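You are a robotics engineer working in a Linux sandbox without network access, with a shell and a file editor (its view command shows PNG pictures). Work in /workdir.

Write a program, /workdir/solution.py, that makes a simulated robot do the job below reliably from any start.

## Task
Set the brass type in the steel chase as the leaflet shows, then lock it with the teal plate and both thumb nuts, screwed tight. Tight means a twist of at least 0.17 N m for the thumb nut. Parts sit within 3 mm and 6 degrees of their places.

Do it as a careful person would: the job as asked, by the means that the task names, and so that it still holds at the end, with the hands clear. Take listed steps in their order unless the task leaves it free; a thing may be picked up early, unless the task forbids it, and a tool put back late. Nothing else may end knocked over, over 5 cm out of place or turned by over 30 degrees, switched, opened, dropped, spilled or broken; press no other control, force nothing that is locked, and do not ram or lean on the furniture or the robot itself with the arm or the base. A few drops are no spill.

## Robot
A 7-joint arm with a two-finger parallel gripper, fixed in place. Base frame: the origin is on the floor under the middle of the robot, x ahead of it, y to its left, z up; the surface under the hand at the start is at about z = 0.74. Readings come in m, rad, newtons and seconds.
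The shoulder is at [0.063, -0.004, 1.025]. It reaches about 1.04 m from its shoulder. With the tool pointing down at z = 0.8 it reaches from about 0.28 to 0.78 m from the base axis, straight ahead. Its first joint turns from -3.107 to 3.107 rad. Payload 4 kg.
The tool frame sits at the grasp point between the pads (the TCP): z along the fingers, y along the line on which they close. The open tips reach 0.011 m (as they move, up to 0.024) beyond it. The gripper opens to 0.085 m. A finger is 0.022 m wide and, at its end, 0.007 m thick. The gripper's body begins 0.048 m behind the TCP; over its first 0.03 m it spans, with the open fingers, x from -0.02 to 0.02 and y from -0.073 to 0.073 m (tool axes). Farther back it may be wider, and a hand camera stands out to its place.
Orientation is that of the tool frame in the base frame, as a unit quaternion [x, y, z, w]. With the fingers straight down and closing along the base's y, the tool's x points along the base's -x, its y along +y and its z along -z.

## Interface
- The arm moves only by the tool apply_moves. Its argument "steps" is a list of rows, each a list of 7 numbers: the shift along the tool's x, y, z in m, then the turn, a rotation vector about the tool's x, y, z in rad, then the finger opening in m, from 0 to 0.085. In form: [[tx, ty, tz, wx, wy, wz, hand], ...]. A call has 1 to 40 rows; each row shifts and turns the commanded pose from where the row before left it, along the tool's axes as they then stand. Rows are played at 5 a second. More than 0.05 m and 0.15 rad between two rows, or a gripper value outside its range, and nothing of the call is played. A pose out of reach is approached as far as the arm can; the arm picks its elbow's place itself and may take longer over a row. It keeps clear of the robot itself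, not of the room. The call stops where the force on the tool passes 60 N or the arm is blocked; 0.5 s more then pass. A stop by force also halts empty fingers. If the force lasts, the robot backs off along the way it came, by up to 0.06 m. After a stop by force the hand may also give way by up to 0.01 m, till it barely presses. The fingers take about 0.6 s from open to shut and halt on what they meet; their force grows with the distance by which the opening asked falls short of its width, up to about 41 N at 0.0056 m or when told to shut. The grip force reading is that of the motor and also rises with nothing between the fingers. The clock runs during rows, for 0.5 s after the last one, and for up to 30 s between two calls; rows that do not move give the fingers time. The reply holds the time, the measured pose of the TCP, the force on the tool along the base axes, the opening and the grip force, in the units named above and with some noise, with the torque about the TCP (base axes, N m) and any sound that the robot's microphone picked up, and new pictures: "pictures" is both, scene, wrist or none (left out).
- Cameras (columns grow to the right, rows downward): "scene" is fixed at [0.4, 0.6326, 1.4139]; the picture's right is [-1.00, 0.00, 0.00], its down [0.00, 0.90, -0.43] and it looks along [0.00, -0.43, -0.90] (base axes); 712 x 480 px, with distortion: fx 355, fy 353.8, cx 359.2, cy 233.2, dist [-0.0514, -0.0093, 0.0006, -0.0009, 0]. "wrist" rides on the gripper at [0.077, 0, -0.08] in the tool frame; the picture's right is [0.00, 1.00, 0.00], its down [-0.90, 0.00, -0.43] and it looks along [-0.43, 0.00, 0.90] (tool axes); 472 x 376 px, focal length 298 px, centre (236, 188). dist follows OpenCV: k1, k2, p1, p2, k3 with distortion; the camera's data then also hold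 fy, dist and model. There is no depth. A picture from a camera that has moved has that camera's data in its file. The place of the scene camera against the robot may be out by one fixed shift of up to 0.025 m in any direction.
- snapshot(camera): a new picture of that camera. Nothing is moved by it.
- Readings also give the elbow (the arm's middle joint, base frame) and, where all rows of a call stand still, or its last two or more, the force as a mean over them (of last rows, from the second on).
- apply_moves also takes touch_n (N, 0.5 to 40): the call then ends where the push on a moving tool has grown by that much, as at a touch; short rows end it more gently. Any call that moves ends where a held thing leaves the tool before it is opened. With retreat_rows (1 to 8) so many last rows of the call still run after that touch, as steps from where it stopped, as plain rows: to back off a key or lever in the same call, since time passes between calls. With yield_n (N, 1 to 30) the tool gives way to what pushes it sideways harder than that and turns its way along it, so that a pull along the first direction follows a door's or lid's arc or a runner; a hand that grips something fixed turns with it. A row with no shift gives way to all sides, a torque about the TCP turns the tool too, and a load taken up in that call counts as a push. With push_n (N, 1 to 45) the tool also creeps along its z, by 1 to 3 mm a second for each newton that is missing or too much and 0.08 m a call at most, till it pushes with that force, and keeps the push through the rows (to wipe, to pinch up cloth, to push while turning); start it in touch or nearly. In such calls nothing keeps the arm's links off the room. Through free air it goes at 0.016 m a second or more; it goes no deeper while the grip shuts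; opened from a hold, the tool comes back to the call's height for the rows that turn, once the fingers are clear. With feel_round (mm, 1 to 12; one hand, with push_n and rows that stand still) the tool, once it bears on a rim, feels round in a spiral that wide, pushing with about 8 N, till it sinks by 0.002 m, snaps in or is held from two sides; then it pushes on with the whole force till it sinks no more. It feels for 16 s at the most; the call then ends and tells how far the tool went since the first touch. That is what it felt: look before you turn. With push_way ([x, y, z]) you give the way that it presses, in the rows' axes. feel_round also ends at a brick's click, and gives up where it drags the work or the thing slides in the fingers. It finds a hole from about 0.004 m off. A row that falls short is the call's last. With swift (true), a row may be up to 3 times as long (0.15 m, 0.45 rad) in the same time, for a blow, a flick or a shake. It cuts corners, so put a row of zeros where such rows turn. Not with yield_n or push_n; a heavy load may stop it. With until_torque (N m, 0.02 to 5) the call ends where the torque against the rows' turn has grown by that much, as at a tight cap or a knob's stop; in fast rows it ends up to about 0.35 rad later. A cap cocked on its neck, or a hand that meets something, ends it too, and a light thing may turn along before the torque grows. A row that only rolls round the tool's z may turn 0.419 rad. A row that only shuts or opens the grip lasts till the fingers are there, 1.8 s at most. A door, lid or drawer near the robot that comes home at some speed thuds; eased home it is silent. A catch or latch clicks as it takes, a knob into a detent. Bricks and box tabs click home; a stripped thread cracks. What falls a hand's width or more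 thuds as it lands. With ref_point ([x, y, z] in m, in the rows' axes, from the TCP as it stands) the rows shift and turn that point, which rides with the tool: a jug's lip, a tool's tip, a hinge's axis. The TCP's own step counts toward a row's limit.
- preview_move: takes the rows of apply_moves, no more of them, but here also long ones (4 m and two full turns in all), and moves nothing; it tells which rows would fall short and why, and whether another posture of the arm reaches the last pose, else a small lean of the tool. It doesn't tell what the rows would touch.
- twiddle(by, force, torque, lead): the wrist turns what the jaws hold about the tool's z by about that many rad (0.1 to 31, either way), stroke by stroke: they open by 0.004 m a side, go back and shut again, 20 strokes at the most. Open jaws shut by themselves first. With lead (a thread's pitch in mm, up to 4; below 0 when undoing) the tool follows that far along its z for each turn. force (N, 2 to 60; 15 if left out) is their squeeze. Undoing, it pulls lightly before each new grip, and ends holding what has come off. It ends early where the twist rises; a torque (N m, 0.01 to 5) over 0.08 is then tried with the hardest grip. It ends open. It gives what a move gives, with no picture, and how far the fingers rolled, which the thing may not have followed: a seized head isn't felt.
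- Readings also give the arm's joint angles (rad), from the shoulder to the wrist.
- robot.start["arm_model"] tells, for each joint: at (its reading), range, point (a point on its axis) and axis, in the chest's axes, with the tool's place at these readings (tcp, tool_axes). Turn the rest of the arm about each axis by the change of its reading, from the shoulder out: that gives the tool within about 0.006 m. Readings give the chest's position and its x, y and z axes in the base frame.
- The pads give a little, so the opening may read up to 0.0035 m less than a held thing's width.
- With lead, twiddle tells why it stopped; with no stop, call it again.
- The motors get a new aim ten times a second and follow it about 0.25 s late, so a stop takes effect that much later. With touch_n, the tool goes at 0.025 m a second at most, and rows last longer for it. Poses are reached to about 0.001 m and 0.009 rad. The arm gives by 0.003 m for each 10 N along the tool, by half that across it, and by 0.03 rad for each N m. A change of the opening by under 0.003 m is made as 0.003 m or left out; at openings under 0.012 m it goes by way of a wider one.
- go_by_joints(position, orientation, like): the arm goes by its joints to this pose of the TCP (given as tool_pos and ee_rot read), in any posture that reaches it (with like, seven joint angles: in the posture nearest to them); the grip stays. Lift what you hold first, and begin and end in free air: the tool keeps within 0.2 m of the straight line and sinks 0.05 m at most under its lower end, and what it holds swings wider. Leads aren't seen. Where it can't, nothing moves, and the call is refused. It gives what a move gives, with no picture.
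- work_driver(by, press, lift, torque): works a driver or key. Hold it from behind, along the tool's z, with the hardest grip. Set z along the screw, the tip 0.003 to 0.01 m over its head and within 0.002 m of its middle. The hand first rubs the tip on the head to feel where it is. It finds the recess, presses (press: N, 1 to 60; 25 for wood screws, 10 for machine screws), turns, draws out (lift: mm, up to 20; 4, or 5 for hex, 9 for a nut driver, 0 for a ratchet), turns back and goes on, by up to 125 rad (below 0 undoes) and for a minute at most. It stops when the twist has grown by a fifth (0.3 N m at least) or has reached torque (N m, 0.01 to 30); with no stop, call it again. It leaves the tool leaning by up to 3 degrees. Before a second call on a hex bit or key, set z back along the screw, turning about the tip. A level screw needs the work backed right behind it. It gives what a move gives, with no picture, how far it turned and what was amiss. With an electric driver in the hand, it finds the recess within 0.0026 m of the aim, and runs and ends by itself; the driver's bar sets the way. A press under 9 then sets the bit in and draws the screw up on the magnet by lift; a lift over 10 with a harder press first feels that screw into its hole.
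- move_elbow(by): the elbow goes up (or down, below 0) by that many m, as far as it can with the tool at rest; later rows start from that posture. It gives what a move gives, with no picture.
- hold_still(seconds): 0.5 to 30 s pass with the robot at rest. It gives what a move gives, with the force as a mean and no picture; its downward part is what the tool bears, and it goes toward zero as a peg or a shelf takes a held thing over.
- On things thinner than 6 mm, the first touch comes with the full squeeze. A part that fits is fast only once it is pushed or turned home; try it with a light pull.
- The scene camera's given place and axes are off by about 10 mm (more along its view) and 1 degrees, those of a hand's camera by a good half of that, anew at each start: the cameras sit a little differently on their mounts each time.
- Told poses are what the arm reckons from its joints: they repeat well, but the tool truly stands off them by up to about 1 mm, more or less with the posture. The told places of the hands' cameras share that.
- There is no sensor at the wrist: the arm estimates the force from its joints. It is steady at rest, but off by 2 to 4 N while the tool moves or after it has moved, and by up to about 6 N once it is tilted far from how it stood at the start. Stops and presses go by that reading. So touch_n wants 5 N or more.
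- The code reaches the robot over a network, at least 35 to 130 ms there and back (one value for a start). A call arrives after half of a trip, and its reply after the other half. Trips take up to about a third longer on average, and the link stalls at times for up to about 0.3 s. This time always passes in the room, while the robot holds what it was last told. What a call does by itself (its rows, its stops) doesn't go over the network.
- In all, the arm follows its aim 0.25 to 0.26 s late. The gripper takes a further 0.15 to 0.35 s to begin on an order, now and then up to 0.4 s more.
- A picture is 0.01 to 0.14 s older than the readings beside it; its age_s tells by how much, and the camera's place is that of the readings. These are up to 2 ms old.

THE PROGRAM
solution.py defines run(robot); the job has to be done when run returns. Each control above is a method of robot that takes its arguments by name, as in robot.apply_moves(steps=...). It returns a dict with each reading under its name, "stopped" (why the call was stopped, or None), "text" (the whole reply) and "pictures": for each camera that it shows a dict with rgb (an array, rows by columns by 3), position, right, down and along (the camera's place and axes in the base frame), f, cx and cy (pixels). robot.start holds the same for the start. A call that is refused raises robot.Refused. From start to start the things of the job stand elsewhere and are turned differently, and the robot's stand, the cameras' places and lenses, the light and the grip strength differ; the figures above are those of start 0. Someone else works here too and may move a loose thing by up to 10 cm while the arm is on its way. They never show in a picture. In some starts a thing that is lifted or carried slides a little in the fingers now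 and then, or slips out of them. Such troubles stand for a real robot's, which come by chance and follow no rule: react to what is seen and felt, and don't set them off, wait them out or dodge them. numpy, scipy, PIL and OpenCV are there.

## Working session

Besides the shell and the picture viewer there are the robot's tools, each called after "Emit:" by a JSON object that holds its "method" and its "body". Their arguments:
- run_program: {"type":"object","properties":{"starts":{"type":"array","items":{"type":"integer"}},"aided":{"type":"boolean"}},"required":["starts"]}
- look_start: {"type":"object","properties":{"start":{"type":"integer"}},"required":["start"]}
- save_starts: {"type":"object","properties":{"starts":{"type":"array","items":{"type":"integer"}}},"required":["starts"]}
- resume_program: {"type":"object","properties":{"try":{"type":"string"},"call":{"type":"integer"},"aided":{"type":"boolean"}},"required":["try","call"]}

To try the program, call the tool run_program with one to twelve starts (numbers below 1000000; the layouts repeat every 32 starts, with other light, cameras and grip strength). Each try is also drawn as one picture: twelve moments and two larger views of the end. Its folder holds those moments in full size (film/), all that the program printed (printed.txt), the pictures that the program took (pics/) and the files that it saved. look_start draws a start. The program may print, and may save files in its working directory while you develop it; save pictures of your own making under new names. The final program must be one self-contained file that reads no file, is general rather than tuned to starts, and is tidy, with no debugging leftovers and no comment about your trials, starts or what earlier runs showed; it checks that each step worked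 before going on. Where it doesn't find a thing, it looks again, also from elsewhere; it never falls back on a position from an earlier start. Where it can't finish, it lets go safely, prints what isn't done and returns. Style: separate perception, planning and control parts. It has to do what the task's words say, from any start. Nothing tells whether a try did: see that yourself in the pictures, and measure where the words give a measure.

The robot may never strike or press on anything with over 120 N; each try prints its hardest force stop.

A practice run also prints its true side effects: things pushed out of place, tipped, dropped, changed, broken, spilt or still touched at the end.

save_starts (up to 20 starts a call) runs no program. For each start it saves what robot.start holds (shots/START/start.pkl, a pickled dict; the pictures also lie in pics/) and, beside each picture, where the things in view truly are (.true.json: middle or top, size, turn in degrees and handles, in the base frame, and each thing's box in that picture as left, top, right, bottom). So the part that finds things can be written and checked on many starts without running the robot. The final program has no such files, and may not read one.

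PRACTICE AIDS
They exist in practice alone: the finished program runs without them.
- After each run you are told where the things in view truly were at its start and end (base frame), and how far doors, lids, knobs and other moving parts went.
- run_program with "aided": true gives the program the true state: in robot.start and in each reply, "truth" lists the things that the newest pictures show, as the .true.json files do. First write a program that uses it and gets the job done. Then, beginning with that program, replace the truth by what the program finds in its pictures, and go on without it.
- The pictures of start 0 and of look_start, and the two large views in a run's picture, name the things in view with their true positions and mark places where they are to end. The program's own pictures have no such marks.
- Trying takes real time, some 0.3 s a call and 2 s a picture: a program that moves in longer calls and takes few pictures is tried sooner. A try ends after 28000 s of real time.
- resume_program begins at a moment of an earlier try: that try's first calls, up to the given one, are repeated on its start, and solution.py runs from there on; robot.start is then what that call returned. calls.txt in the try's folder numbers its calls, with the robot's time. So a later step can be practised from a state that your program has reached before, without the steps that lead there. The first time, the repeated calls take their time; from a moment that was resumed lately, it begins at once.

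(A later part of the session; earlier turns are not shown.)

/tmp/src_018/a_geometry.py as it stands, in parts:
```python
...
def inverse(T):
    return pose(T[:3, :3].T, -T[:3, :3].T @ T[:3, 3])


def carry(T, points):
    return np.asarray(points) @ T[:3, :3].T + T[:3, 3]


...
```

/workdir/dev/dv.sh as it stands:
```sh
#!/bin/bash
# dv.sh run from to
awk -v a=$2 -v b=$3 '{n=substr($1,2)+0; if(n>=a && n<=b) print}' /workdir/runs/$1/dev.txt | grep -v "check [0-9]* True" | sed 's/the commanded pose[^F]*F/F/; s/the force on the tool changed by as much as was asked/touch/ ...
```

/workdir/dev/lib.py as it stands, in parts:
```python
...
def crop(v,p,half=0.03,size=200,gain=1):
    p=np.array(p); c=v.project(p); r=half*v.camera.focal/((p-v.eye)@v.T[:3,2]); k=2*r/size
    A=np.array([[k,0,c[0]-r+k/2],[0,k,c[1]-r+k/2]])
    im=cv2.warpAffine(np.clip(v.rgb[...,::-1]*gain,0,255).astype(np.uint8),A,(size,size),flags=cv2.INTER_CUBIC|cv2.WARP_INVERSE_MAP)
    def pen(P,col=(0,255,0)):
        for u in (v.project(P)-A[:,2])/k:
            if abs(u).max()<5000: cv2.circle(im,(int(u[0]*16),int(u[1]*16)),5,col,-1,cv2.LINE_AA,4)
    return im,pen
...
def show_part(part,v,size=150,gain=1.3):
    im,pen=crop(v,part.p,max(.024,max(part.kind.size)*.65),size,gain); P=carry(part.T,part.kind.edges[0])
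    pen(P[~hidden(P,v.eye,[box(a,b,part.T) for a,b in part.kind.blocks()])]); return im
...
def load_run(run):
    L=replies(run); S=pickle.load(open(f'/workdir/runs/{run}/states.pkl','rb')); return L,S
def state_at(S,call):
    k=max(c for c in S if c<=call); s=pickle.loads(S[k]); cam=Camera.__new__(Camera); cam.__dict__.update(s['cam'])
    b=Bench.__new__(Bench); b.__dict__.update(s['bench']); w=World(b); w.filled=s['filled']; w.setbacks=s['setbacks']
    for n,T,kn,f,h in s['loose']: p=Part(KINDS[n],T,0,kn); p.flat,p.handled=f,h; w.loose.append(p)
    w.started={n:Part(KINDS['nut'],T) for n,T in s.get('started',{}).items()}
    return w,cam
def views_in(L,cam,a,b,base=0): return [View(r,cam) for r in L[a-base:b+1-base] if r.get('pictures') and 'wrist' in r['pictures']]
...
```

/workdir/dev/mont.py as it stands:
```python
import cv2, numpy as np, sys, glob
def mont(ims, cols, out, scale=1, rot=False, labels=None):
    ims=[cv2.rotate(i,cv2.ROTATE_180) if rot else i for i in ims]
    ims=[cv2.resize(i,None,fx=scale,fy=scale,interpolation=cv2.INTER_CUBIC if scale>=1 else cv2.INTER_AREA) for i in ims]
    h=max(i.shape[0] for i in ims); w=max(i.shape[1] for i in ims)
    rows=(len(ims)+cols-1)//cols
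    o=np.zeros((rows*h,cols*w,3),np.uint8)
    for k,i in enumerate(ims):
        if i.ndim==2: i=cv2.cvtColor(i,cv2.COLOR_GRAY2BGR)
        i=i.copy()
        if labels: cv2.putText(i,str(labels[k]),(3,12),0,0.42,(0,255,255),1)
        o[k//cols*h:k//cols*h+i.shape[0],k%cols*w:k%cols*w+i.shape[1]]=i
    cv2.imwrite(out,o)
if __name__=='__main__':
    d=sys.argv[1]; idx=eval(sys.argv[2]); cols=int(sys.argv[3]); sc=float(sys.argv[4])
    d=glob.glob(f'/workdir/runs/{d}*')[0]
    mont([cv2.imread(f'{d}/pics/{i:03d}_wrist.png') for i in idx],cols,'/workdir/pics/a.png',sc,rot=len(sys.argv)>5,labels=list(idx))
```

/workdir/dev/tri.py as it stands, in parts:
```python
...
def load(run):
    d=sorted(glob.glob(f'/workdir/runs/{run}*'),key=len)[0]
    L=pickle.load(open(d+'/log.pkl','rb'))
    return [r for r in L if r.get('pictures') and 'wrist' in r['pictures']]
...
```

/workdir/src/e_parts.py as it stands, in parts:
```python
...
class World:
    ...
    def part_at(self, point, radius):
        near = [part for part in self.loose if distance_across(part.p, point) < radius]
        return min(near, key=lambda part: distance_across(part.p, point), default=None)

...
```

```bash
cd /workdir; cat src/e_parts.py | tail -n +421; cat dev/lib.py dev/t67.py dev/t68.py
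```

```text
    part = settle(min((Part(kind, T @ pose(rot_z(a)), score) for a in (0, np.pi)), key=tealness), evidence, bench)
    return part, part.fit([e.view for e in evidence], freely(0.3 * MM, 0.005), reaches=(2,))[1]


def leaning_plates(T, evidence):
    """The best few poses for a plate that leans on something or lies on top of it, near pose T."""
    skin = KINDS["plate"].coarse_skin
    starts = [T @ pose(rot_x(tip) @ rot_y(lean), height * UP) for height in (0.008, 0.025)
              for tip, lean in ((0, 0), (0.25, 0), (-0.25, 0), (0, 0.5), (0, -0.5), (0, 1.0), (0, -1.0))]
    fits = [climb(lambda Rs, ps: skin_scores(skin, Rs, ps, evidence)[0], start, freely(7 * MM, 0.15), 10)
            for start in starts]
    return [T for T, _ in sorted(fits, key=lambda fit: -fit[1])[:3]]


def find_plate(evidence, bench, around=None, radius=0.0):
    """The plate, or None."""
    grid = bench.grid(2 * MM, bench.table + 0.013, around, radius + 0.07)
    teal = from_above([e.layer(e.view.agreement[TEAL]) for e in evidence], [e.view.project(grid) for e in evidence])
    _, labels, stats, _ = cv2.connectedComponentsWithStats((teal > 0.2).astype(np.uint8))
    for label in 1 + np.nonzero((stats[1:, cv2.CC_STAT_AREA] > 300) & (stats[1:, cv2.CC_STAT_AREA] < 2600))[0]:
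        middle, size, degrees = cv2.minAreaRect(grid[labels == label][:, :2] / np.float32(MM))
        spot = np.array([middle[0] * MM, middle[1] * MM, bench.table + 0.008])
        near = nearest_evidence(evidence, spot)
        if not near or around is not None and distance_across(spot, around) > radius:
            continue
        T = pose(rot_z(np.radians(degrees + 90 * (size[0] > size[1]))), spot)
        fits = [read_plate(T, near, bench)]
        if fits[0][1] < 0.8:
            fits += [read_plate(start, near, bench) for start in leaning_plates(T, near)]
        part, share = max(fits, key=lambda fit: fit[1])
        if share > 0.3 and agreement_of(part, near) > 0.5:
            return part
    return None


def too_big(partness):
    """Where a map from above shows patches that have the parts' colours but are far larger than they."""
    def cores(mask, width):
        return cv2.morphologyEx(mask.astype(np.uint8), cv2.MORPH_OPEN, np.ones((width, width)), borderValue=0)

    _, patches = cv2.connectedComponents((partness > 0.1).astype(np.uint8))
    large = np.isin(patches, patches[cores(partness > 0.1, 25) > 0])
    return cv2.dilate(cores(partness > -0.3, 31) | large, np.ones((9, 9)))


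def find_parts(views, bench, loose, fitted, around=None, radius=0.0):
    """The parts that the views show besides the known loose and fitted ones, all over the bench or round a point."""
    evidence = [Evidence(view, bench) for view in views]
    for e, part in itertools.product(evidence, loose + fitted):
        e.account_for(part)
    parts = []

    def take(part):
        parts.append(part)
        for e in evidence:
            e.account_for(part)

    plate = find_plate(evidence, bench, around, radius)
    if plate is not None:
        take(plate)
    bench = copy.copy(bench)
    bench.boards = bench.boards + [part.box for part in loose + fitted + parts if part.kind.name == "plate"]
    grid = bench.grid(2 * MM, bench.table + 0.014, around, radius + 0.08)
    grid[..., 2] = np.maximum(grid[..., 2], bench.ground(grid) + 0.008)
    pixels = [e.view.project(grid).astype(np.float32) for e in evidence]

    def partness():
        return cv2.GaussianBlur(from_above([e.partness() for e in evidence], pixels), (0, 0), 1.5)

    untried = 1 - too_big(partness())
    if around is not None:
        untried[np.linalg.norm(grid[..., :2] - around[:2], axis=-1) > radius] = 0
    for _ in range(45):
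        _, strength, _, (i, j) = cv2.minMaxLoc(partness() * untried)
        if strength < 0.2:
            break
        cv2.circle(untried, (i, j), 4, 0, -1)
        near = nearest_evidence(evidence, grid[j, i])
        part = identify(grid[j, i].astype(float), near, bench) if len(near) > 1 else None
        if part is None or any(part.is_double_of(other) for other in loose + fitted + parts):
            continue
        if agreement_of(part, near) > (0.2 if part.known and part.kind.material == BRASS else 0.45):
            take(settle(part, near, bench))
    return parts


def covers_near(part, others, bench):
    """The boxes that may hide some of a part."""
    return [other.box for other in others if np.linalg.norm(other.p - part.p) < 0.1] + chase_boxes(bench.chase)[1:]


def along_channel(spacer, views, bench, others, slack):
    """A spacer where it is meant to be, unless the pictures clearly show it some way short of that."""
    evidence, covers = [Evidence(view, bench) for view in views], covers_near(spacer, others, bench)

    def support(guess):
        seen, share = guess.fit(views, slack, covers=covers, reaches=(6, 4, 3, 2))
        return share + agreement_of(seen, evidence, covers) + 0.2 * (guess is spacer)

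    return max([spacer] + [spacer.at(spacer.T @ shift(x=short * MM)) for short in (4, 8)], key=support)


def confirm(part, views, bench, others, slack, axes=np.eye(3)):
    """The part as fresh pictures show it near where it is thought to be, or None if it is not there."""
    evidence = [Evidence(view, bench) for view in views]
    if not part.known:
        return part if agreement_of(part, evidence) > 0.3 else None
    covers = covers_near(part, others, bench)
    seen, share = part.fit(views, slack, covers=covers, reaches=(6, 4, 3, 2), axes=axes)
    match = GlyphMatch(part.kind, seen.T, evidence) if part.kind.glyph else None
    if match and match.terms:
        good = match(seen.T[None, :3, :3], seen.p[None])[0] > 0.65
    else:
        good = share > 0.35 and agreement_of(seen, evidence, covers) > 0.2
    if good and len(views) == 1:
        seen = seen.at(pose(seen.T[:3, :3], part.p + doubt_distance(seen.p - part.p, views[0].eye - part.p, slack, axes)))
    return seen if good else None


def doubt_distance(step, ray, slack, axes):
    """The likeliest true shift for one seen in a single picture, which tells little along its ray."""
    along = np.outer(ray, ray) / (ray @ ray)
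    sureness = (np.eye(3) - along) / (0.15 * MM) ** 2 + along / (2 * MM) ** 2
    return np.linalg.solve(sureness + axes @ np.diag(slack[:3] ** -2.0) @ axes.T, sureness @ step)


class World:
    """The bench, the loose parts on it and the state of the places in the chase, by their numbers.

    doubted are places that want a close look, started the nuts that stand on their studs but are not tight.
    """

    def __init__(self, bench):
        self.bench = bench
        self.loose = []
        self.filled, self.doubted, self.started = set(), set(), {}
        self.setbacks = []

    @property
    def chase(self):
        return self.bench.chase

    def open_places(self):
        return [number for number in range(len(PLACES)) if number not in self.filled]

    def in_place(self, number):
        kind, T = PLACES[number]
        return Part(kind, self.chase @ T)

    def fitted(self):
        return [self.in_place(number) for number in sorted(self.filled)] + list(self.started.values())

    def parts(self, without=None):
        return [part for part in self.loose if part is not without] + self.fitted()

    def part_at(self, point, radius):
        near = [part for part in self.loose if distance_across(part.p, point) < radius]
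        return min(near, key=lambda part: distance_across(part.p, point), default=None)

    def setbacks_near(self, T):
        """How often something has failed at about this tool pose."""
        return sum(np.linalg.norm(T[:3, 3] - failed[:3, 3]) < 0.012 and np.trace(T[:3, :3].T @ failed[:3, :3]) > 2.9
                   for failed in self.setbacks)

    def sits_in(self, part, number):
        """Whether a part stands as it should in a place."""
        errors = inverse(self.in_place(number).T) @ np.array(part.poses())
        slack = PLACE_SLACK if number < PLATE else STUD_SLACK
        return any(np.all(abs(error[:3, 3]) < slack) and np.linalg.norm(turn_vector(error[:3, :3])) < PLACE_TURN
                   for error in errors)

    def is_locked(self, number):
        """Whether a filled place is held fast by the parts that were fitted after it."""
        later = NUTS if number == PLATE else [PLATE] if number < PLATE else []
        return number in self.filled and any(other in self.filled or other in self.started for other in later)

    def check_place(self, number, views):
        """Take in what the views show of a place."""
        home = self.in_place(number)
        others = [part for part in self.fitted() if not part.is_double_of(home)]
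        slack = levelly(2 * MM, 0.05) if len(views) == 1 else freely(MM, 0.015)
        if number in NUTS:
            guesses = [home.at(shift(z=height * MM) @ home.T) for height in (0, 3, 6)]
            home = max((guess.fit(views, slack) for guess in guesses), key=lambda fit: fit[1])[0]
        elif home.kind.name == "spacer":
            home = along_channel(home, views, self.bench, others, slack)
        seen = confirm(home, views, self.bench, others, slack)
        good = seen is not None and self.sits_in(seen, number)
        self.started.pop(number, None)
        if number in self.filled and not good:
            self.filled.remove(number)
            self.doubted.add(number)
        if number in NUTS and number not in self.filled and seen is not None:
            self.started[number] = seen
        elif good:
            self.filled.add(number)

    def update(self, views, around=None, radius=0.0):
        """Replace what was known round a point, or all over the bench, by what the views show."""
        def is_near(point):
            return around is None or distance_across(point, around) <= radius

        numbers = [number for number in range(len(PLACES)) if is_near(self.in_place(number).p)]
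        if numbers and PLATE not in self.filled | self.doubted:
            self.refit_chase([view for view in views if view.sees(self.bench.middle, -100)], levelly(MM, 0.01))
        for number in numbers:
            seeing = [view for view in views if view.sees(self.in_place(number).p)]
            if len(seeing) > 1 and not self.is_locked(number):
                self.check_place(number, seeing)
        stay = [part for part in self.loose
                if not is_near(part.p) and not any(part.is_double_of(other) for other in self.fitted())]
        found = find_parts(views, self.bench, stay, self.fitted(), around, radius)
        before, self.loose = self.loose, stay + found
        for part in found:
            part.handled = max((old.handled for old in before if distance_across(old.p, part.p) < 0.012), default=0)
            if part.kind.name == "nut":
                part.T = same_way_up(part, before)
            if part.kind.name == "spacer":
                covers = [other.box for other in self.parts(part)] + chase_boxes(self.chase)
                part.T = by_grain(part, views if part.handled < 3 else [], covers)

    def refit_chase(self, views, slack, held=()):
        """Move the chase onto its edges in fresh pictures. Returns whether they were found."""
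        if not views:
            return False
        covers = [(part.T, part.kind.half + 1.5 * MM) for part in [*self.parts(), *held]]
        middle = shift(*CHASE_MIDDLE)
        points, ways, numbers = CHASE_EDGES
        blocks = [np.array(block) - CHASE_MIDDLE for block in CHASE_BLOCKS]
        T, share = fit_edges(views, self.chase @ middle, (points - CHASE_MIDDLE, ways, numbers), blocks,
                             slack, covers, (6, 4, 3, 2, 2))
        if share > 0.5:
            self.bench.chase = T @ inverse(middle)
        return share > 0.5
"""Load the pieces of src/ into one namespace for offline work."""
import glob, pickle, sys, time, os
sys.path.insert(0,'/workdir/dev')
for _f in sorted(glob.glob('/workdir/src/[a-z]_*.py')): exec(compile(open(_f).read(),_f,'exec'),globals())
from mont import mont
np.set_printoptions(precision=3,suppress=True,linewidth=200)
def replies(run): return pickle.load(open(f'/workdir/runs/{run}/log.pkl','rb'))
def views_of(run,cam=None):
    R=[r for r in replies(run) if r.get('pictures') and 'wrist' in r['pictures']]
    cam=cam or Camera(R[0]['pictures']['wrist']); V=[]
    for r in R:
        v=View(r,cam); v.tag=r.get('tag'); v.truth=r.get('truth'); V.append(v)
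    return V,cam
def crop(v,p,half=0.03,size=200,gain=1):
    p=np.array(p); c=v.project(p); r=half*v.camera.focal/((p-v.eye)@v.T[:3,2]); k=2*r/size
    A=np.array([[k,0,c[0]-r+k/2],[0,k,c[1]-r+k/2]])
    im=cv2.warpAffine(np.clip(v.rgb[...,::-1]*gain,0,255).astype(np.uint8),A,(size,size),flags=cv2.INTER_CUBIC|cv2.WARP_INVERSE_MAP)
    def pen(P,col=(0,255,0)):
        for u in (v.project(P)-A[:,2])/k:
            if abs(u).max()<5000: cv2.circle(im,(int(u[0]*16),int(u[1]*16)),5,col,-1,cv2.LINE_AA,4)
    return im,pen
def mosaic(V,xs,ys,z):
    X,Y=np.meshgrid(xs,ys); P=np.stack([X,Y,0*X+z],-1); best=np.full(X.shape,-1e9); out=np.zeros(X.shape+(3,),np.float32)
    for v in V:
        uv=v.project(P); ok=v.inside(uv)&~hidden(P.reshape(-1,3),v.eye,v.fingers(.004)).reshape(X.shape)
        sc=np.where(ok,-np.hypot(X-v.eye[0],Y-v.eye[1]),-1e10); m=sc>best; best[m]=sc[m]; out[m]=sample(v.rgb,uv)[m]
    return out[...,::-1].clip(0,255).astype(np.uint8).copy()
def data009(s):
    M,f,C,tr=pickle.load(open('/workdir/dev/cal009.pkl','rb'))[s]; V,cam=views_of(f'009_start{s}'); cam.mount,cam.focal=M,f
    for v in V: v.mount_at(M)
    return V,cam,C,tr
S009=(0,1,9,11,15,17,18,27,45,62)
def short(n): return n.split()[1].upper() if n.startswith('letter') else {'locking plate':'plate','thumb nut':'nut'}.get(n,n.split()[0])
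def bench009(s):
    V,cam,C,tr=data009(s); O=[v for v in V if v.tag in('over','tall')]; Sv=[v for v in V if v.tag=='survey']
    cam.table_colour=table_colour(Sv); B=Bench(C,find_leaflet(O,C[2,3]-CHASE_BASE)); B.find_boards(Sv)
    return V,Sv,B,tr
def show_part(part,v,size=150,gain=1.3):
    im,pen=crop(v,part.p,max(.024,max(part.kind.size)*.65),size,gain); P=carry(part.T,part.kind.edges[0])
    pen(P[~hidden(P,v.eye,[box(a,b,part.T) for a,b in part.kind.blocks()])]); return im
def compare(parts,tr,verbose=True):
    left=list(parts); out=[]
    for t in tr:
        n=short(t['name']); c=np.array(t['centre']); p=min(parts,key=lambda p:np.linalg.norm(p.p-c)); d=(p.p-c)*1000
        if np.linalg.norm(d)>10: out.append(f'MISSING {n} {c}'); continue
        if p in left: left.remove(p)
        yaw=min(abs(np.degrees(wrap(heading(T)-np.radians(t['yaw'])))) for T in p.poses() ); tl=np.degrees(p.tilt)
        bad=(p.known and p.kind.name!=n) or (not p.known and t['tilt']<45) or np.abs(d).max()>1.7 or (t['tilt']<45 and yaw>4) or abs(tl-t['tilt'])>5
        if bad or verbose>1: out.append(f"{n}->{p.kind.name}{'' if p.known else '?'} d{d.round(1)} yaw {yaw:.0f} tilt {tl:.0f}/{t['tilt']}")
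    return out,left
Part.tilt=property(lambda s:min(np.arccos(np.clip(T[2,2],-1,1)) for T in s.poses()))
def world009(s):
    B,P=pickle.load(open(f'/workdir/dev/world{s}.pkl','rb')); W=World(B)
    for n,T,k,f in P: p=Part(KINDS[n],T,0,k); p.flat=f; W.loose.append(p)
    return W
def load_run(run):
    L=replies(run); S=pickle.load(open(f'/workdir/runs/{run}/states.pkl','rb')); return L,S
def state_at(S,call):
    k=max(c for c in S if c<=call); s=pickle.loads(S[k]); cam=Camera.__new__(Camera); cam.__dict__.update(s['cam'])
    b=Bench.__new__(Bench); b.__dict__.update(s['bench']); w=World(b); w.filled=s['filled']; w.setbacks=s['setbacks']
    for n,T,kn,f,h in s['loose']: p=Part(KINDS[n],T,0,kn); p.flat,p.handled=f,h; w.loose.append(p)
    w.started={n:Part(KINDS['nut'],T) for n,T in s.get('started',{}).items()}
    return w,cam
def views_in(L,cam,a,b,base=0): return [View(r,cam) for r in L[a-base:b+1-base] if r.get('pictures') and 'wrist' in r['pictures']]
def bgr(v,g=1): return np.clip(v.rgb[...,::-1]*g,0,255).astype(np.uint8).copy()
def rows(L,a,b):
    for i in range(a,b+1):
        r=L[i]; print(i,r['tag'],'t%.0f'%r['time_s'],np.round(np.array(r['tool_pos'])*1000,1),r['contact_force'],'o%.1f'%(r['opening']*1000),'q3 %.2f'%r['joint angles'][2],(r['stopped'] or '')[:60],{k:r[k] for k in('fingers rolled','strokes','the tool went since the first touch') if k in r} or '')
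from lib import *
L,S=load_run('020_start1')
for k in sorted(S)[:12:2]:
    w,cam=state_at(S,k); P=[p for p in w.loose if p.kind.name=='plate'][0]; t=time.time()
    m=plan_rearranging(P,PLACES[PLATE][1],w)
    print(k,P.p,np.degrees(P.tilt).round(),m and (m[0].goal[:3,3],m[0].goal[:3,2],m[0].goal[2,3]-tip_reach(.054),m[0].spare,m[1].p),time.time()-t)
print(sorted(S))
from lib import *
ims=[]
for run,a,b,nm in (('022_start40',138,147,'n die'),('022_start32',325,331,'a die')):
    L,S=load_run(run); w,cam=state_at(S,b); V=views_in(L,cam,a,b)
    t=[t for t in L[b]['truth'] if nm in t['name']][0]; print(t['centre'],t['tilt'],t['yaw'],carry(inverse(w.chase),np.array(t['centre'])),len(V))
    ims+=([crop(v,t['centre'],.03,200,1.3)[0] for v in V]+[np.zeros((200,200,3),np.uint8)]*4)[:4]
cv2.imwrite('/tmp/v.png',np.hstack(ims))
```

```bash
cd /workdir; tail -60 runs/023_start50/dev.txt | cut -c1-200; ls runs/023_start50 runs/023_start50/film
```

```text
#604  search [472.7  44.9 765.7]
#614  check 0 True [ 0.2  0.6 -0.5] [ 0.1 -0.  -0. ]
#614  check 1 True [0.2 0.1 0.1] [-0.6  0.   0. ]
#614  check 2 True [ 0.5 -0.1  0. ] [-0.7 -0.4 -0.2]
#614  check 3 True [ 0.3 -0.1  0.2] [-0.7 -0.2  0. ]
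#614  check 4 True [ 0.3 -0.1  0.1] [-0.7 -0.3 -0.1]
#614  check 5 True [0.5 0.2 0.3] [-1.  -0.3  0.2]
#614  check 7 True [ 0.3  0.2 -0.4] [ 0.2  0.  -0.1]
#614   found ['O?@[473  45 765] t137', 'star@[516 152 758] t0f']
#614 == place 8 heart cpu 184
#614 sweep
#656  check 0 True [0.1 0.7 0.2] [ 0.5 -0.1  0.1]
#656  check 1 True [-0.2  0.4  0.1] [ 1.3  0.8 -0. ]
#656  check 2 True [0.2 0.2 0.4] [1.2 0.4 0.1]
#656  check 3 True [-0.1  0.2  0.3] [1.6 0.5 0. ]
#656  check 4 True [0.1 0.1 0.2] [ 1.4 -0.2 -0.1]
#656  check 5 True [0.5 0.6 0.6] [ 0.8  0.3 -0. ]
#656  check 6 True [0.9 0.9 0.8] [ 0.3  0.5 -0.4]
#656  check 7 True [0.2 0.2 0.1] [-0.2  0.4 -0.2]
#656 == place 8 heart cpu 218
#667  examine O?@[388 154 752] t180f -> U@[386 156 750] t90f d [-2.6  1.2 -1.5]
#667 == place 8 heart cpu 220
#677  examine border?@[768 343 750] t90f -> None d 
#677  MISHAP the border is not where it was seen
#677  search [767.6 343.5 750.1]
#685   found []
#685 == place 8 heart cpu 222
#685 sweep
#723  check 0 True [-0.2  1.1  0.3] [-0.  -0.4 -0.2]
#723  check 1 True [0.1 0.6 0.3] [ 0.8 -0.6 -0. ]
#723  check 2 True [0.5 0.1 0. ] [ 1.  -0.6 -0.3]
#723  check 3 True [0.3 0.3 0.2] [ 1.2 -0.5 -0.3]
#723  check 4 True [0.2 0.2 0.2] [ 0.9 -0.4  0.1]
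#723  check 5 True [0.6 0.7 0.1] [ 0.7 -0.3 -0.1]
#723  check 6 True [ 0.6  0.  -0.6] [0.6 0.2 0. ]
#723  check 7 True [-0.1  0.2 -0.2] [-0.2  0.5 -0.1]
#723 == place 8 heart cpu 263
#733  examine O?@[388 156 752] t180f -> U@[386 156 750] t90f d [-2.6 -0.3 -1.5]
#733 == place 8 heart cpu 268
#733 sweep
#780  check 0 True [ 0.1  0.4 -0.2] [ 0.4 -0.4  0. ]
#780  check 1 True [ 0.1 -0.6  0.7] [-1.3  0.3 -0.3]
#780  check 2 True [ 0.2 -0.6  0.4] [-1.3  0.4 -0.1]
#780  check 3 True [ 0.1 -0.6  0.4] [-1.6  0.4 -0.1]
#780  check 4 True [ 0.2 -0.6  0.5] [-1.4  0.1 -0.1]
#780  check 5 True [ 0.4 -0.7  0.2] [-0.8 -0.1 -0. ]
#780  check 6 True [ 0.5 -0.4 -0.1] [-0.2  0.2  0.1]
#780  check 7 True [ 0.2  0.1 -0. ] [0.3 0.1 0.1]
#780 == place 8 heart cpu 295
#791  examine O?@[386 155 750] t90f -> U@[386 156 750] t90f d [0.1 0.3 0. ]
#791 == place 8 heart cpu 298
#791 sweep
#834  check 0 True [-0.3  0.6 -0.1] [ 0.8 -0.2  0.3]
#834  check 1 True [-0.4  0.2  0.3] [ 1.1  0.5 -0.1]
#834  check 2 True [-0.2 -0.   0.3] [ 1.   0.4 -0.7]
#834  check 3 True [-0.1  0.1  0.4] [ 1.3 -0.1 -0.1]
#834  check 4 True [-0.4  0.1 -0. ] [1.3 0.1 0.1]
#834  check 5 True [0.4 0.6 0.6] [0.4 0.4 0.2]
#834  check 6 True [0.4 0.8 0.5] [ 0.4  0.4 -0. ]
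#834  check 7 True [-0.   0.2  0. ] [-0.3  0.4  0.3]
runs/023_start50:
calls.txt
dev.txt
film
film.png
log.pkl
pics
printed.txt
solution.py
states.pkl

runs/023_start50/film:
00_0s.png
01_47s.png
02_89s.png
03_179s.png
04_285s.png
05_396s.png
06_603s.png
07_790s.png
08_975s.png
09_1215s.png
10_1436s.png
11_1755s.png
```

```bash
cd /workdir; dev/dv.sh 023_start50 400 615 150 | head -70; cat > dev/t70.py <<'E'
from lib import *
L,S=load_run('023_start50'); w,cam=state_at(S,614); V=views_in(L,cam,590,614)
t=[t for t in L[614]['truth'] if 'heart' in t['name']][0]; print(t,carry(inverse(w.chase),np.array(t['centre'])),len(V))
P=w.part_at(np.array(t['centre']),0.02); print(P.kind.name, inverse(w.chase)@P.T)
ims=[crop(v,t['centre'],.035,250,1.3)[0] for v in V[:4]]; ims2=[show_part(P,v,250) for v in V[:4]]
cv2.imwrite('/tmp/v.png',np.vstack([np.hstack(ims),np.hstack(ims2)]))
E
cd dev; python3 t70.py
```

```text
#406 examine T@[417 90 752] t0f -> T@[417 90 752] t0f d [ 0.1 -0. 0. ]
#409 hover [ 0.4 -0.3 0. ] [-0. 0. -0.2] lean 0 spare 12
#413 took w20.0 [ 0.5 0. -0.1] [ 0. -0.1 -0. ] F [-1.4 -0.9 -2.4]
#416 bring hold [-0. 0. -0.2] [0. 0. 0.] chase [ 0.2 -0. -0. ] [-0. -0. -0.]
#421 let go F [-1.8 -0.4 2.1] p [550.5 -51.3 786.9]
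#424 == place 6 spacer cpu 105
#431 examine spacer@[ 435 -193 756] t0f -> spacer@[ 435 -193 756] t0f d [ 0.1 -0.3 0. ]
#434 hover [-0. -0.1 -0. ] [-0. -0. 0.7] lean 0 spare 12
#438 took w20.0 [ 0.4 0. -0.4] [ 0. -0.1 -0. ] F [-0.6 0.9 -1.1]
#440 bring hold [-0. -0. 0.1] [-0. -0.1 0. ] chase [-0.2 -0.1 0. ] [-0. 0. -0.]
#446 let go F [-2.1 -2.7 -1.3] p [549.6 -67.4 787.2]
#449 == place 7 spacer cpu 107
#456 examine spacer@[614 135 750] t0f -> spacer@[614 135 750] t0f d [-0.2 -0.1 -0. ]
#459 hover [-0.2 -0. -0. ] [-0. -0. -0.3] lean 0 spare 12
#463 took w20.0 [-0.2 0. -0. ] [-0. 0.3 0. ] F [-2.3 0.3 -1. ]
#465 bring hold [-0. -0. 0.2] [ 0. -0.1 -0. ] chase [-0. -0. -0.] [-0. -0. 0.]
#470 let go F [-0.7 -1. 1.4] p [512.4 40.8 787. ]
#473 == place 8 heart cpu 108
#480 examine heart@[622 240 752] t0f -> heart@[622 240 752] t0f d [-0.2 -0.3 0. ]
#482 hover [ 0.2 -0. 0. ] [ 0. 0. -0.1] lean 0 spare 12
#486 took w20.0 [-0.3 0. -1.3] [-0. 0.2 -0. ] F [-2.3 1.2 -2.3]
#486 FORCED DROP 0
#488 MISHAP the heart slipped out of the fingers
#488 search [512.5 24.1 823.6]
#498 found ['O?@[473 45 765] t136', 'star@[516 152 758] t0f']
#498 == place 8 heart cpu 117
#506 examine heart@[512 31 764] t0 -> None d 
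#506 == place 8 heart cpu 119
#516 examine O?@[387 155 752] t180f -> U@[386 156 750] t90f d [-1.7 0.3 -1.5]
#516 == place 8 heart cpu 121
#525 examine O?@[473 45 765] t136 -> O?@[473 45 766] t135 d [-0.1 -0.2 0.6]
#525 MISHAP there is no way to take the O
#525 search [472.7 45. 765.5]
#535 found ['K?@[476 43 762] t90f', 'star@[516 152 758] t0f']
#535 == place 8 heart cpu 134
#547 examine K?@[476 43 762] t90f -> O?@[473 45 766] t134 d [-2.7 2.7 3.7]
#547 MISHAP there is no way to take the O
#547 search [472.9 45.2 765.8]
#556 found ['O?@[473 45 765] t137', 'star@[516 152 758] t0f']
#556 == place 8 heart cpu 143
#565 examine O?@[473 45 765] t137 -> O?@[473 45 766] t135 d [-0.2 0. 0.9]
#565 MISHAP there is no way to take the O
#565 search [472.6 45. 765.6]
#575 found ['O?@[473 45 765] t136', 'star@[516 152 758] t0f']
#575 == place 8 heart cpu 156
#585 examine O?@[473 45 765] t136 -> O?@[473 45 766] t135 d [-0.1 0. 0.5]
#585 MISHAP there is no way to take the O
#585 search [472.8 45.2 765.6]
#595 found ['O?@[473 45 765] t137', 'star@[516 152 758] t0f']
#595 == place 8 heart cpu 171
#604 examine O?@[473 45 765] t137 -> O?@[473 45 766] t135 d [-0.1 -0.2 0.9]
#604 MISHAP there is no way to take the O
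#604 search [472.7 44.9 765.7]
#614 found ['O?@[473 45 765] t137', 'star@[516 152 758] t0f']
#614 == place 8 heart cpu 184
#614 sweep
{'name': 'heart die', 'centre': [0.475, 0.043, 0.767], 'size': [0.016, 0.02, 0.023], 'yaw': -59.0, 'tilt': 125, 'foot_top_z': [0.751, 0.784]} [ 0.01  -0.037  0.015] 11
O [[-0.2   -0.789 -0.581  0.008]
 [-0.804  0.471 -0.363 -0.039]
 [ 0.56   0.395 -0.729  0.013]
 [ 0.     0.     0.     1.   ]]
```

View /tmp/v.png

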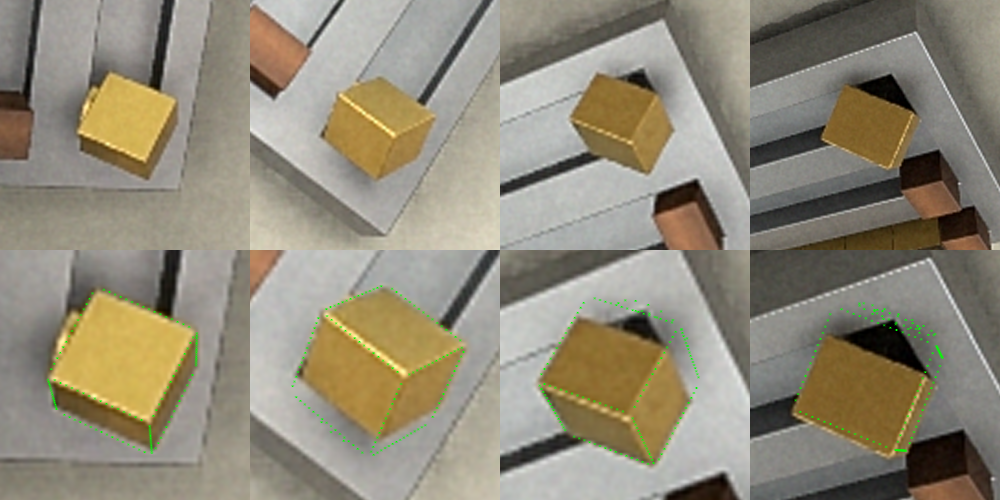

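```bash
cd /workdir/dev; cat > t71.py <<'E'
from lib import *
import re
for run in sorted(glob.glob('/workdir/runs/02[23]_*'))+sorted(glob.glob('/workdir/runs/018_*')):
    txt=open(run+'/dev.txt').read()
    ks=[int(m) for m in re.findall(r'#(\d+) +MISHAP the \w+ slipped',txt)]
    if not ks: continue
    L=pickle.load(open(run+'/log.pkl','rb'))
    for k in ks: print(run[-11:],k,[round(L[i]['opening']*1000,1) for i in range(k-4,k+1)])
E
python3 t71.py; cat x_shove.py; cat hook.py | head -120; grep -n "def squared_to" -A12 ../src/a_geometry.py
```

```text
022_start32 157 [20.0, 20.0, 20.0, 28.4, 12.4]
022_start32 308 [20.0, 20.0, 20.0, 28.4, 12.4]
022_start35 89 [19.8, 19.8, 19.8, 28.2, 12.2]
022_start35 240 [20.5, 20.5, 20.5, 20.5, 9.6]
022_start35 267 [19.8, 19.8, 19.8, 28.2, 12.2]
022_start35 514 [19.8, 19.8, 19.8, 11.5, 11.5]
022_start35 572 [19.8, 19.8, 19.8, 28.2, 12.2]
022_start35 652 [19.8, 19.8, 19.8, 28.2, 12.2]
022_start35 817 [54.1, 54.1, 54.1, 62.4, 46.4]
022_start35 841 [25.0, 25.0, 25.0, 32.3, 16.3]
022_start35 945 [36.5, 25.0, 25.0, 16.3, 16.3]
022_start36 113 [20.0, 20.0, 20.0, 28.1, 12.0]
022_start36 208 [20.0, 20.0, 20.0, 28.1, 12.0]
022_start36 354 [20.0, 20.0, 20.0, 28.1, 12.0]
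022_start36 431 [20.0, 20.0, 20.0, 28.1, 12.0]
022_start36 644 [20.0, 20.0, 20.0, 28.1, 12.0]
022_start36 736 [20.0, 20.0, 20.0, 28.1, 12.0]
022_start36 899 [54.1, 54.1, 54.1, 62.4, 46.3]
022_start40 137 [20.0, 20.0, 20.0, 28.1, 12.0]
022_start44 85 [20.0, 20.0, 20.0, 28.1, 12.0]
022_start44 111 [20.0, 20.0, 20.0, 28.1, 12.0]
022_start44 414 [20.0, 20.0, 20.0, 28.1, 12.0]
022_start44 559 [20.0, 20.0, 20.0, 28.1, 12.0]
022_start44 676 [20.0, 20.0, 20.0, 28.1, 12.0]
022_start44 750 [20.0, 20.0, 20.0, 28.1, 12.0]
022_start44 976 [20.0, 20.0, 20.0, 28.1, 12.0]
022_start44 1214 [20.0, 20.0, 20.0, 28.1, 12.0]
022_start44 1273 [20.0, 20.0, 20.0, 27.6, 11.6]
022_start44 1414 [25.2, 24.8, 24.8, 32.0, 15.9]
022_start44 1489 [24.8, 24.8, 24.8, 32.8, 15.6]
022_start46 177 [19.9, 19.9, 19.9, 28.1, 12.0]
022_start46 429 [19.9, 19.9, 19.9, 28.1, 12.0]
022_start46 522 [19.9, 19.9, 19.9, 28.1, 12.0]
022_start46 694 [19.9, 19.9, 19.9, 28.3, 12.5]
022_start46 849 [54.0, 54.0, 54.0, 62.4, 46.3]
022_start46 914 [25.2, 25.2, 25.2, 31.9, 16.1]
022_start48 115 [19.9, 19.9, 19.9, 27.9, 12.0]
022_start48 146 [31.5, 31.5, 19.9, 19.9, 10.8]
022_start48 190 [19.9, 19.9, 19.9, 8.4, 11.6]
022_start48 433 [31.9, 31.9, 31.9, 19.9, 8.4]
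022_start48 500 [32.5, 19.9, 19.9, 11.6, 11.6]
022_start48 543 [19.9, 19.9, 19.9, 11.6, 11.6]
022_start48 692 [19.9, 19.9, 19.9, 27.9, 12.0]
022_start48 790 [19.9, 19.9, 19.9, 27.9, 12.0]
022_start48 893 [31.9, 19.9, 19.9, 11.6, 11.6]
022_start48 944 [19.9, 19.9, 19.9, 27.9, 12.0]
022_start48 1022 [19.9, 19.9, 19.9, 28.3, 12.3]
022_start48 1164 [24.9, 24.9, 24.9, 32.9, 15.6]
022_start52 89 [20.1, 20.1, 20.1, 27.9, 11.9]
022_start52 261 [20.1, 20.1, 20.1, 27.9, 11.9]
022_start52 458 [20.1, 20.1, 20.1, 27.9, 11.9]
022_start52 734 [54.1, 54.1, 54.1, 62.6, 46.2]
022_start52 824 [24.8, 24.8, 24.8, 32.6, 15.6]
023_start33 245 [20.0, 20.0, 20.0, 28.4, 12.4]
023_start33 528 [20.0, 20.0, 20.0, 28.4, 12.4]
023_start33 665 [20.0, 20.0, 20.0, 28.4, 12.4]
023_start33 718 [31.6, 20.0, 20.0, 11.6, 11.6]
023_start33 793 [32.4, 20.0, 20.0, 20.4, 12.0]
023_start33 942 [20.0, 20.0, 20.0, 27.6, 11.6]
023_start33 1042 [52.4, 52.4, 52.4, 44.8, 44.8]
023_start33 1089 [20.0, 20.0, 20.0, 27.6, 11.6]
023_start33 1155 [54.0, 54.0, 54.0, 61.6, 45.6]
023_start33 1311 [24.8, 24.8, 24.8, 32.0, 16.0]
023_start33 1549 [24.8, 24.8, 24.8, 32.0, 16.0]
023_start34 286 [20.0, 20.0, 20.0, 28.0, 12.0]
023_start34 479 [20.0, 20.0, 20.0, 27.6, 11.6]
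023_start34 538 [20.0, 20.0, 20.0, 27.6, 11.6]
023_start34 873 [54.0, 54.0, 54.0, 62.4, 46.3]
023_start38 160 [20.0, 20.0, 20.0, 28.5, 12.5]
023_start38 266 [20.0, 20.0, 20.0, 28.5, 12.5]
023_start38 493 [20.0, 20.0, 20.0, 28.5, 12.5]
023_start38 693 [20.0, 20.0, 20.0, 28.5, 12.5]
023_start38 812 [54.0, 54.0, 54.0, 61.5, 45.5]
023_start38 898 [24.8, 24.8, 24.8, 32.0, 16.0]
023_start38 1019 [24.8, 24.8, 24.8, 32.0, 16.0]
023_start41 129 [20.0, 20.0, 20.0, 28.4, 12.4]
023_start41 250 [20.0, 20.0, 20.0, 28.0, 12.0]
023_start41 324 [20.0, 20.0, 20.0, 28.4, 12.0]
023_start41 514 [20.0, 20.0, 20.0, 28.0, 12.0]
023_start41 672 [20.0, 20.0, 20.0, 28.4, 12.4]
023_start41 787 [20.0, 20.0, 20.0, 28.4, 12.4]
023_start41 1074 [24.8, 24.8, 24.8, 32.0, 16.0]
023_start43 188 [19.8, 19.8, 19.8, 28.2, 12.2]
023_start43 300 [19.8, 19.8, 19.8, 12.2, 12.2]
023_start43 408 [19.8, 19.8, 19.8, 11.5, 11.5]
023_start43 538 [19.8, 19.8, 19.8, 28.2, 12.2]
023_start43 657 [19.8, 19.8, 19.8, 28.5, 11.5]
023_start43 793 [19.8, 19.8, 19.8, 28.2, 12.2]
023_start43 1126 [19.8, 19.8, 19.8, 28.5, 11.5]
023_start43 1224 [25.0, 25.0, 25.0, 14.1, 16.6]
023_start43 1298 [35.8, 35.8, 35.8, 24.3, 13.4]
023_start47 173 [19.9, 19.9, 19.9, 28.0, 12.0]
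023_start47 384 [19.9, 19.9, 19.9, 28.0, 12.0]
023_start47 570 [19.9, 19.9, 19.9, 28.0, 12.0]
023_start47 651 [19.9, 19.9, 19.9, 28.0, 12.0]
023_start47 775 [19.9, 19.9, 19.9, 28.0, 12.0]
023_start47 882 [54.0, 54.0, 54.0, 62.4, 46.5]
023_start47 908 [24.9, 24.9, 24.9, 31.9, 16.0]
023_start47 1000 [24.9, 24.9, 24.9, 31.9, 16.0]
023_start49 197 [20.1, 20.1, 20.1, 28.1, 12.2]
023_start49 320 [20.1, 20.1, 20.1, 28.5, 12.2]
023_start49 414 [20.1, 20.1, 20.1, 28.1, 12.2]
023_start49 489 [20.1, 20.1, 20.1, 28.1, 12.2]
023_start49 520 [32.3, 20.1, 20.1, 8.4, 11.8]
023_start49 657 [20.1, 20.1, 20.1, 12.2, 12.5]
023_start49 845 [20.1, 20.1, 20.1, 8.7, 11.8]
023_start49 944 [20.1, 20.1, 20.1, 27.7, 11.8]
023_start49 1092 [31.9, 31.9, 31.9, 20.1, 9.1]
023_start49 1152 [54.0, 54.0, 54.0, 61.6, 45.6]
023_start49 1279 [24.7, 24.7, 24.7, 31.9, 16.0]
023_start50 91 [20.0, 20.0, 20.0, 28.0, 12.0]
023_start50 165 [20.0, 20.0, 20.0, 28.4, 12.4]
023_start50 338 [20.0, 20.0, 20.0, 28.4, 12.4]
023_start50 488 [20.0, 20.0, 20.0, 28.4, 12.4]
018_start14 717 [24.3, 24.3, 24.3, 16.3, 16.3]
018_start22 89 [20.0, 20.0, 20.0, 8.1, 12.5]
018_start22 267 [20.0, 20.0, 20.0, 12.0, 12.0]
018_start22 463 [32.0, 20.0, 20.0, 12.5, 12.0]
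018_start25 290 [20.1, 20.1, 20.1, 8.8, 11.6]
018_start25 368 [20.1, 20.1, 20.1, 10.0, 12.1]
018_start25 631 [20.1, 20.1, 20.1, 11.6, 11.6]
018_start25 742 [54.1, 54.1, 54.1, 43.5, 46.7]
018_start25 854 [24.5, 24.5, 24.5, 16.3, 16.3]
018_start25 877 [36.4, 24.8, 24.8, 13.9, 17.2]
018_start28 228 [20.1, 20.1, 20.1, 11.8, 11.8]
018_start28 399 [20.1, 20.1, 20.1, 11.0, 11.0]
def x(robot):
    job=restore(robot,'/workdir/runs/020_start1',798); MAXM[0]=4; w=job.world
    try: job.fill(18)
    except GiveUp as e: print(e)
    job.finish()
run=guarded(x)
import pickle, time, traceback, sys, os
np.set_printoptions(precision=1,suppress=True,linewidth=200)
LOG=[]; TAG=[None]; DEV=open('dev.txt','w',buffering=1); T0=time.process_time(); BASE=[0]; STATES={}
def dv(*a): print('#%d'%(len(LOG)-1+BASE[0]),*a,file=DEV)
_note=Arm.note
def _n(self,reply):
    reply['tag']=TAG[0]; LOG.append(reply); _note(self,reply)
    if reply.get('stopped'): dv('   STOP',TAG[0],reply['stopped'][:150],'F',reply['contact_force'],'p',self.T[:3,3]*1000)
    for k in reply:
        if ('out of reach' in k or 'short' in k) and TAG[0]!='raise_elbow': dv('   SHORT',k,reply[k])
Arm.note=_n
def save_log(): pickle.dump(LOG,open('log.pkl','wb')); pickle.dump(STATES,open('states.pkl','wb'))
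def pd(p):
    if p is None: return 'None'
    t=np.degrees(min(np.arccos(np.clip(T[2,2],-1,1)) for T in p.poses()))
    return '%s%s@%s t%.0f%s'%(p.kind.name,'' if p.known else '?',(p.p*1000).round().astype(int),t,'f' if p.flat else '')
def err(A,B): E=inverse(A)@B; return '%s %s'%(E[:3,3]*1000,np.degrees(turn_vector(E[:3,:3])))
def lean(T): return int(np.degrees(np.arccos(min(1,-T[2,2]))))
def spy(cls,name,before=None,after=None):
    f=getattr(cls,name)
    def g(self,*a,**k):
        old=TAG[0]; TAG[0]=name; m=before(self,*a) if before else None
        try: r=f(self,*a,**k)
        finally: TAG[0]=old
        if after: after(self,r,m,*a)
        return r
    setattr(cls,name,g)
def _st(job,n):
    STATES[len(LOG)-1+BASE[0]]=pickle.dumps(dict(bench=job.world.bench.__dict__,cam=job.arm.camera.__dict__,filled=job.world.filled,setbacks=job.world.setbacks,doubted=job.world.doubted,started={n:p.T for n,p in job.world.started.items()},
        loose=[(p.kind.name,p.T,p.known,p.flat,p.handled) for p in job.world.loose],aim=job.arm.aim))
    dv('== place',n,PLACES[n][0].name,'cpu %.0f'%(time.process_time()-T0))
def restore(robot,path,call):
    s=pickle.loads(pickle.load(open(path+'/states.pkl','rb'))[call]); BASE[0]=call
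    cam=Camera.__new__(Camera); cam.__dict__.update(s['cam']); arm=Arm.__new__(Arm); arm.robot,arm.camera,arm.aim=robot,cam,s['aim']; arm.note(robot.start)
    b=Bench.__new__(Bench); b.__dict__.update(s['bench']); w=World(b); w.filled=s['filled']; w.setbacks=s['setbacks']
    for n,T,k,f,h in s['loose']: p=Part(KINDS[n],T,0,k); p.flat,p.handled=f,h; w.loose.append(p)
    w.doubted=s.get('doubted',set()); w.started={n:Part(KINDS['nut'],T) for n,T in s.get('started',{}).items()}
    return Job(arm,w)
spy(Job,'advance',_st); spy(Arm,'raise_elbow')
spy(Job,'examine',None,lambda s,r,m,p:dv(' examine',pd(p),'->',pd(r),'d',(r.p-p.p)*1000 if r else ''))
spy(Job,'search',lambda s,p:dv(' search',p*1000),lambda s,r,m,p:dv('  found',[pd(q) for q in s.world.loose if distance_across(q.p,p)<.14]))
spy(Job,'first_survey',None,lambda s,r,m,v:dv('survey',len(s.world.loose),[pd(q) for q in s.world.loose]))
spy(Job,'sweep',lambda s:dv('sweep'))
NM=[0]; MAXM=[14]
def _mis(s,m):
    dv(' MISHAP',m); NM[0]+=1
    if NM[0]>MAXM[0]: raise GiveUp('dev: too many mishaps')
spy(Job,'recover',_mis)
spy(Hand,'hover_over',None,lambda s,r,m,p,g:dv(' hover',err(g.part.T,r.part.T),'lean',lean(g.goal),'spare',round(g.spare*1000)))
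spy(Hand,'take',None,lambda s,r,m,p,g:dv(' took w%.1f'%(s.width*1000),err(inverse(g.tool),s.held.T),'F',s.arm.force))
spy(Hand,'put_down',None,lambda s,r,m,e:dv(' put',pd(e),'lean',lean(s.arm.T)))
spy(Hand,'bring',lambda s,p:(s.held.T,s.world.chase),lambda s,r,m,p:dv(' bring hold',err(pose(p=m[0][:3,3]),pose(s.held.T[:3,:3]@m[0][:3,:3].T,s.held.p)),'chase',err(m[1]@p,s.world.chase@p)))
for n in('set_type','lay_plate','screw_on','tighten','unscrew'): spy(Hand,n)
spy(Hand,'shove',lambda s,a,b,o:dv(' shove',a[:3,3]*1000,b[:3,3]*1000,'lean',lean(a)))
spy(Arm,'go_by_joints',lambda s,T:dv(' BYJOINTS',s.joints))
_call=Arm.call
def _c(s,control,**k):
    def f(**k):
        try: return control(**k)
        except s.robot.Refused as e: dv('  REFUSED',e); raise
    return _call(s,f,**k)
Arm.call=_c
spy(World,'check_place',lambda s,n,v:n in s.filled,lambda s,r,m,n,v:dv('  UNFILLED',n) if m and n not in s.filled else None)
spy(Hand,'find_studs',None,lambda s,r,m,p,rim:dv(' studs h %.1f'%(1000*(s.height_over(p)-rim)),s.arm.reply.get('the tool went since the first touch'),s.arm.force))
spy(Hand,'let_go',lambda s,x:dv(' let go F',s.arm.force,'p',s.arm.T[:3,3]*1000))
spy(Arm,'twiddle',None,lambda s,r,m,*a:dv(' twiddle',r,s.T[:3,3]*1000,{k:v for k,v in s.reply.items() if k not in ('text','pictures','truth','tag','elbow','joint angles','chest position','chest axes','ee_rot','time_s','tool_pos','contact_force','finger_force','mean force','stopped')}))
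_sits=World.sits_in
def _s(w,p,n):
    r=_sits(w,p,n)
    if not r or n>=PLATE or TAG[0] not in('search','examine','sweep'): dv(' check',n,r,err(w.in_place(n).T,max(p.poses(),key=lambda T:np.trace(T[:3,:3].T@w.in_place(n).T[:3,:3]))))
    return r
World.sits_in=_s
_run=run
def guarded(f):
    def g(robot):
        try: f(robot)
        except Exception: traceback.print_exc(file=sys.stdout)
        save_log(); print('calls',len(LOG),'cpu %.0f'%(time.process_time()-T0))
    return g
84:def squared_to(T, way):
85-    """The pose turned as little as can be so that one of its axes lies along a direction."""
86-    along = way @ T[:3, :3]
87-    axis = T[:3, abs(along).argmax()] * np.sign(along[abs(along).argmax()])
88-    about = np.cross(axis, way)
89-    return pose(turn(about / np.sinc(np.arccos(min(axis @ way, 1)) / np.pi)) @ T[:3, :3], T[:3, 3])
90-
91-
92-def distance_across(a, b):
93-    return np.hypot(a[0] - b[0], a[1] - b[1])
94-
95-
96-def box(low, high, T=np.eye(4)):
```

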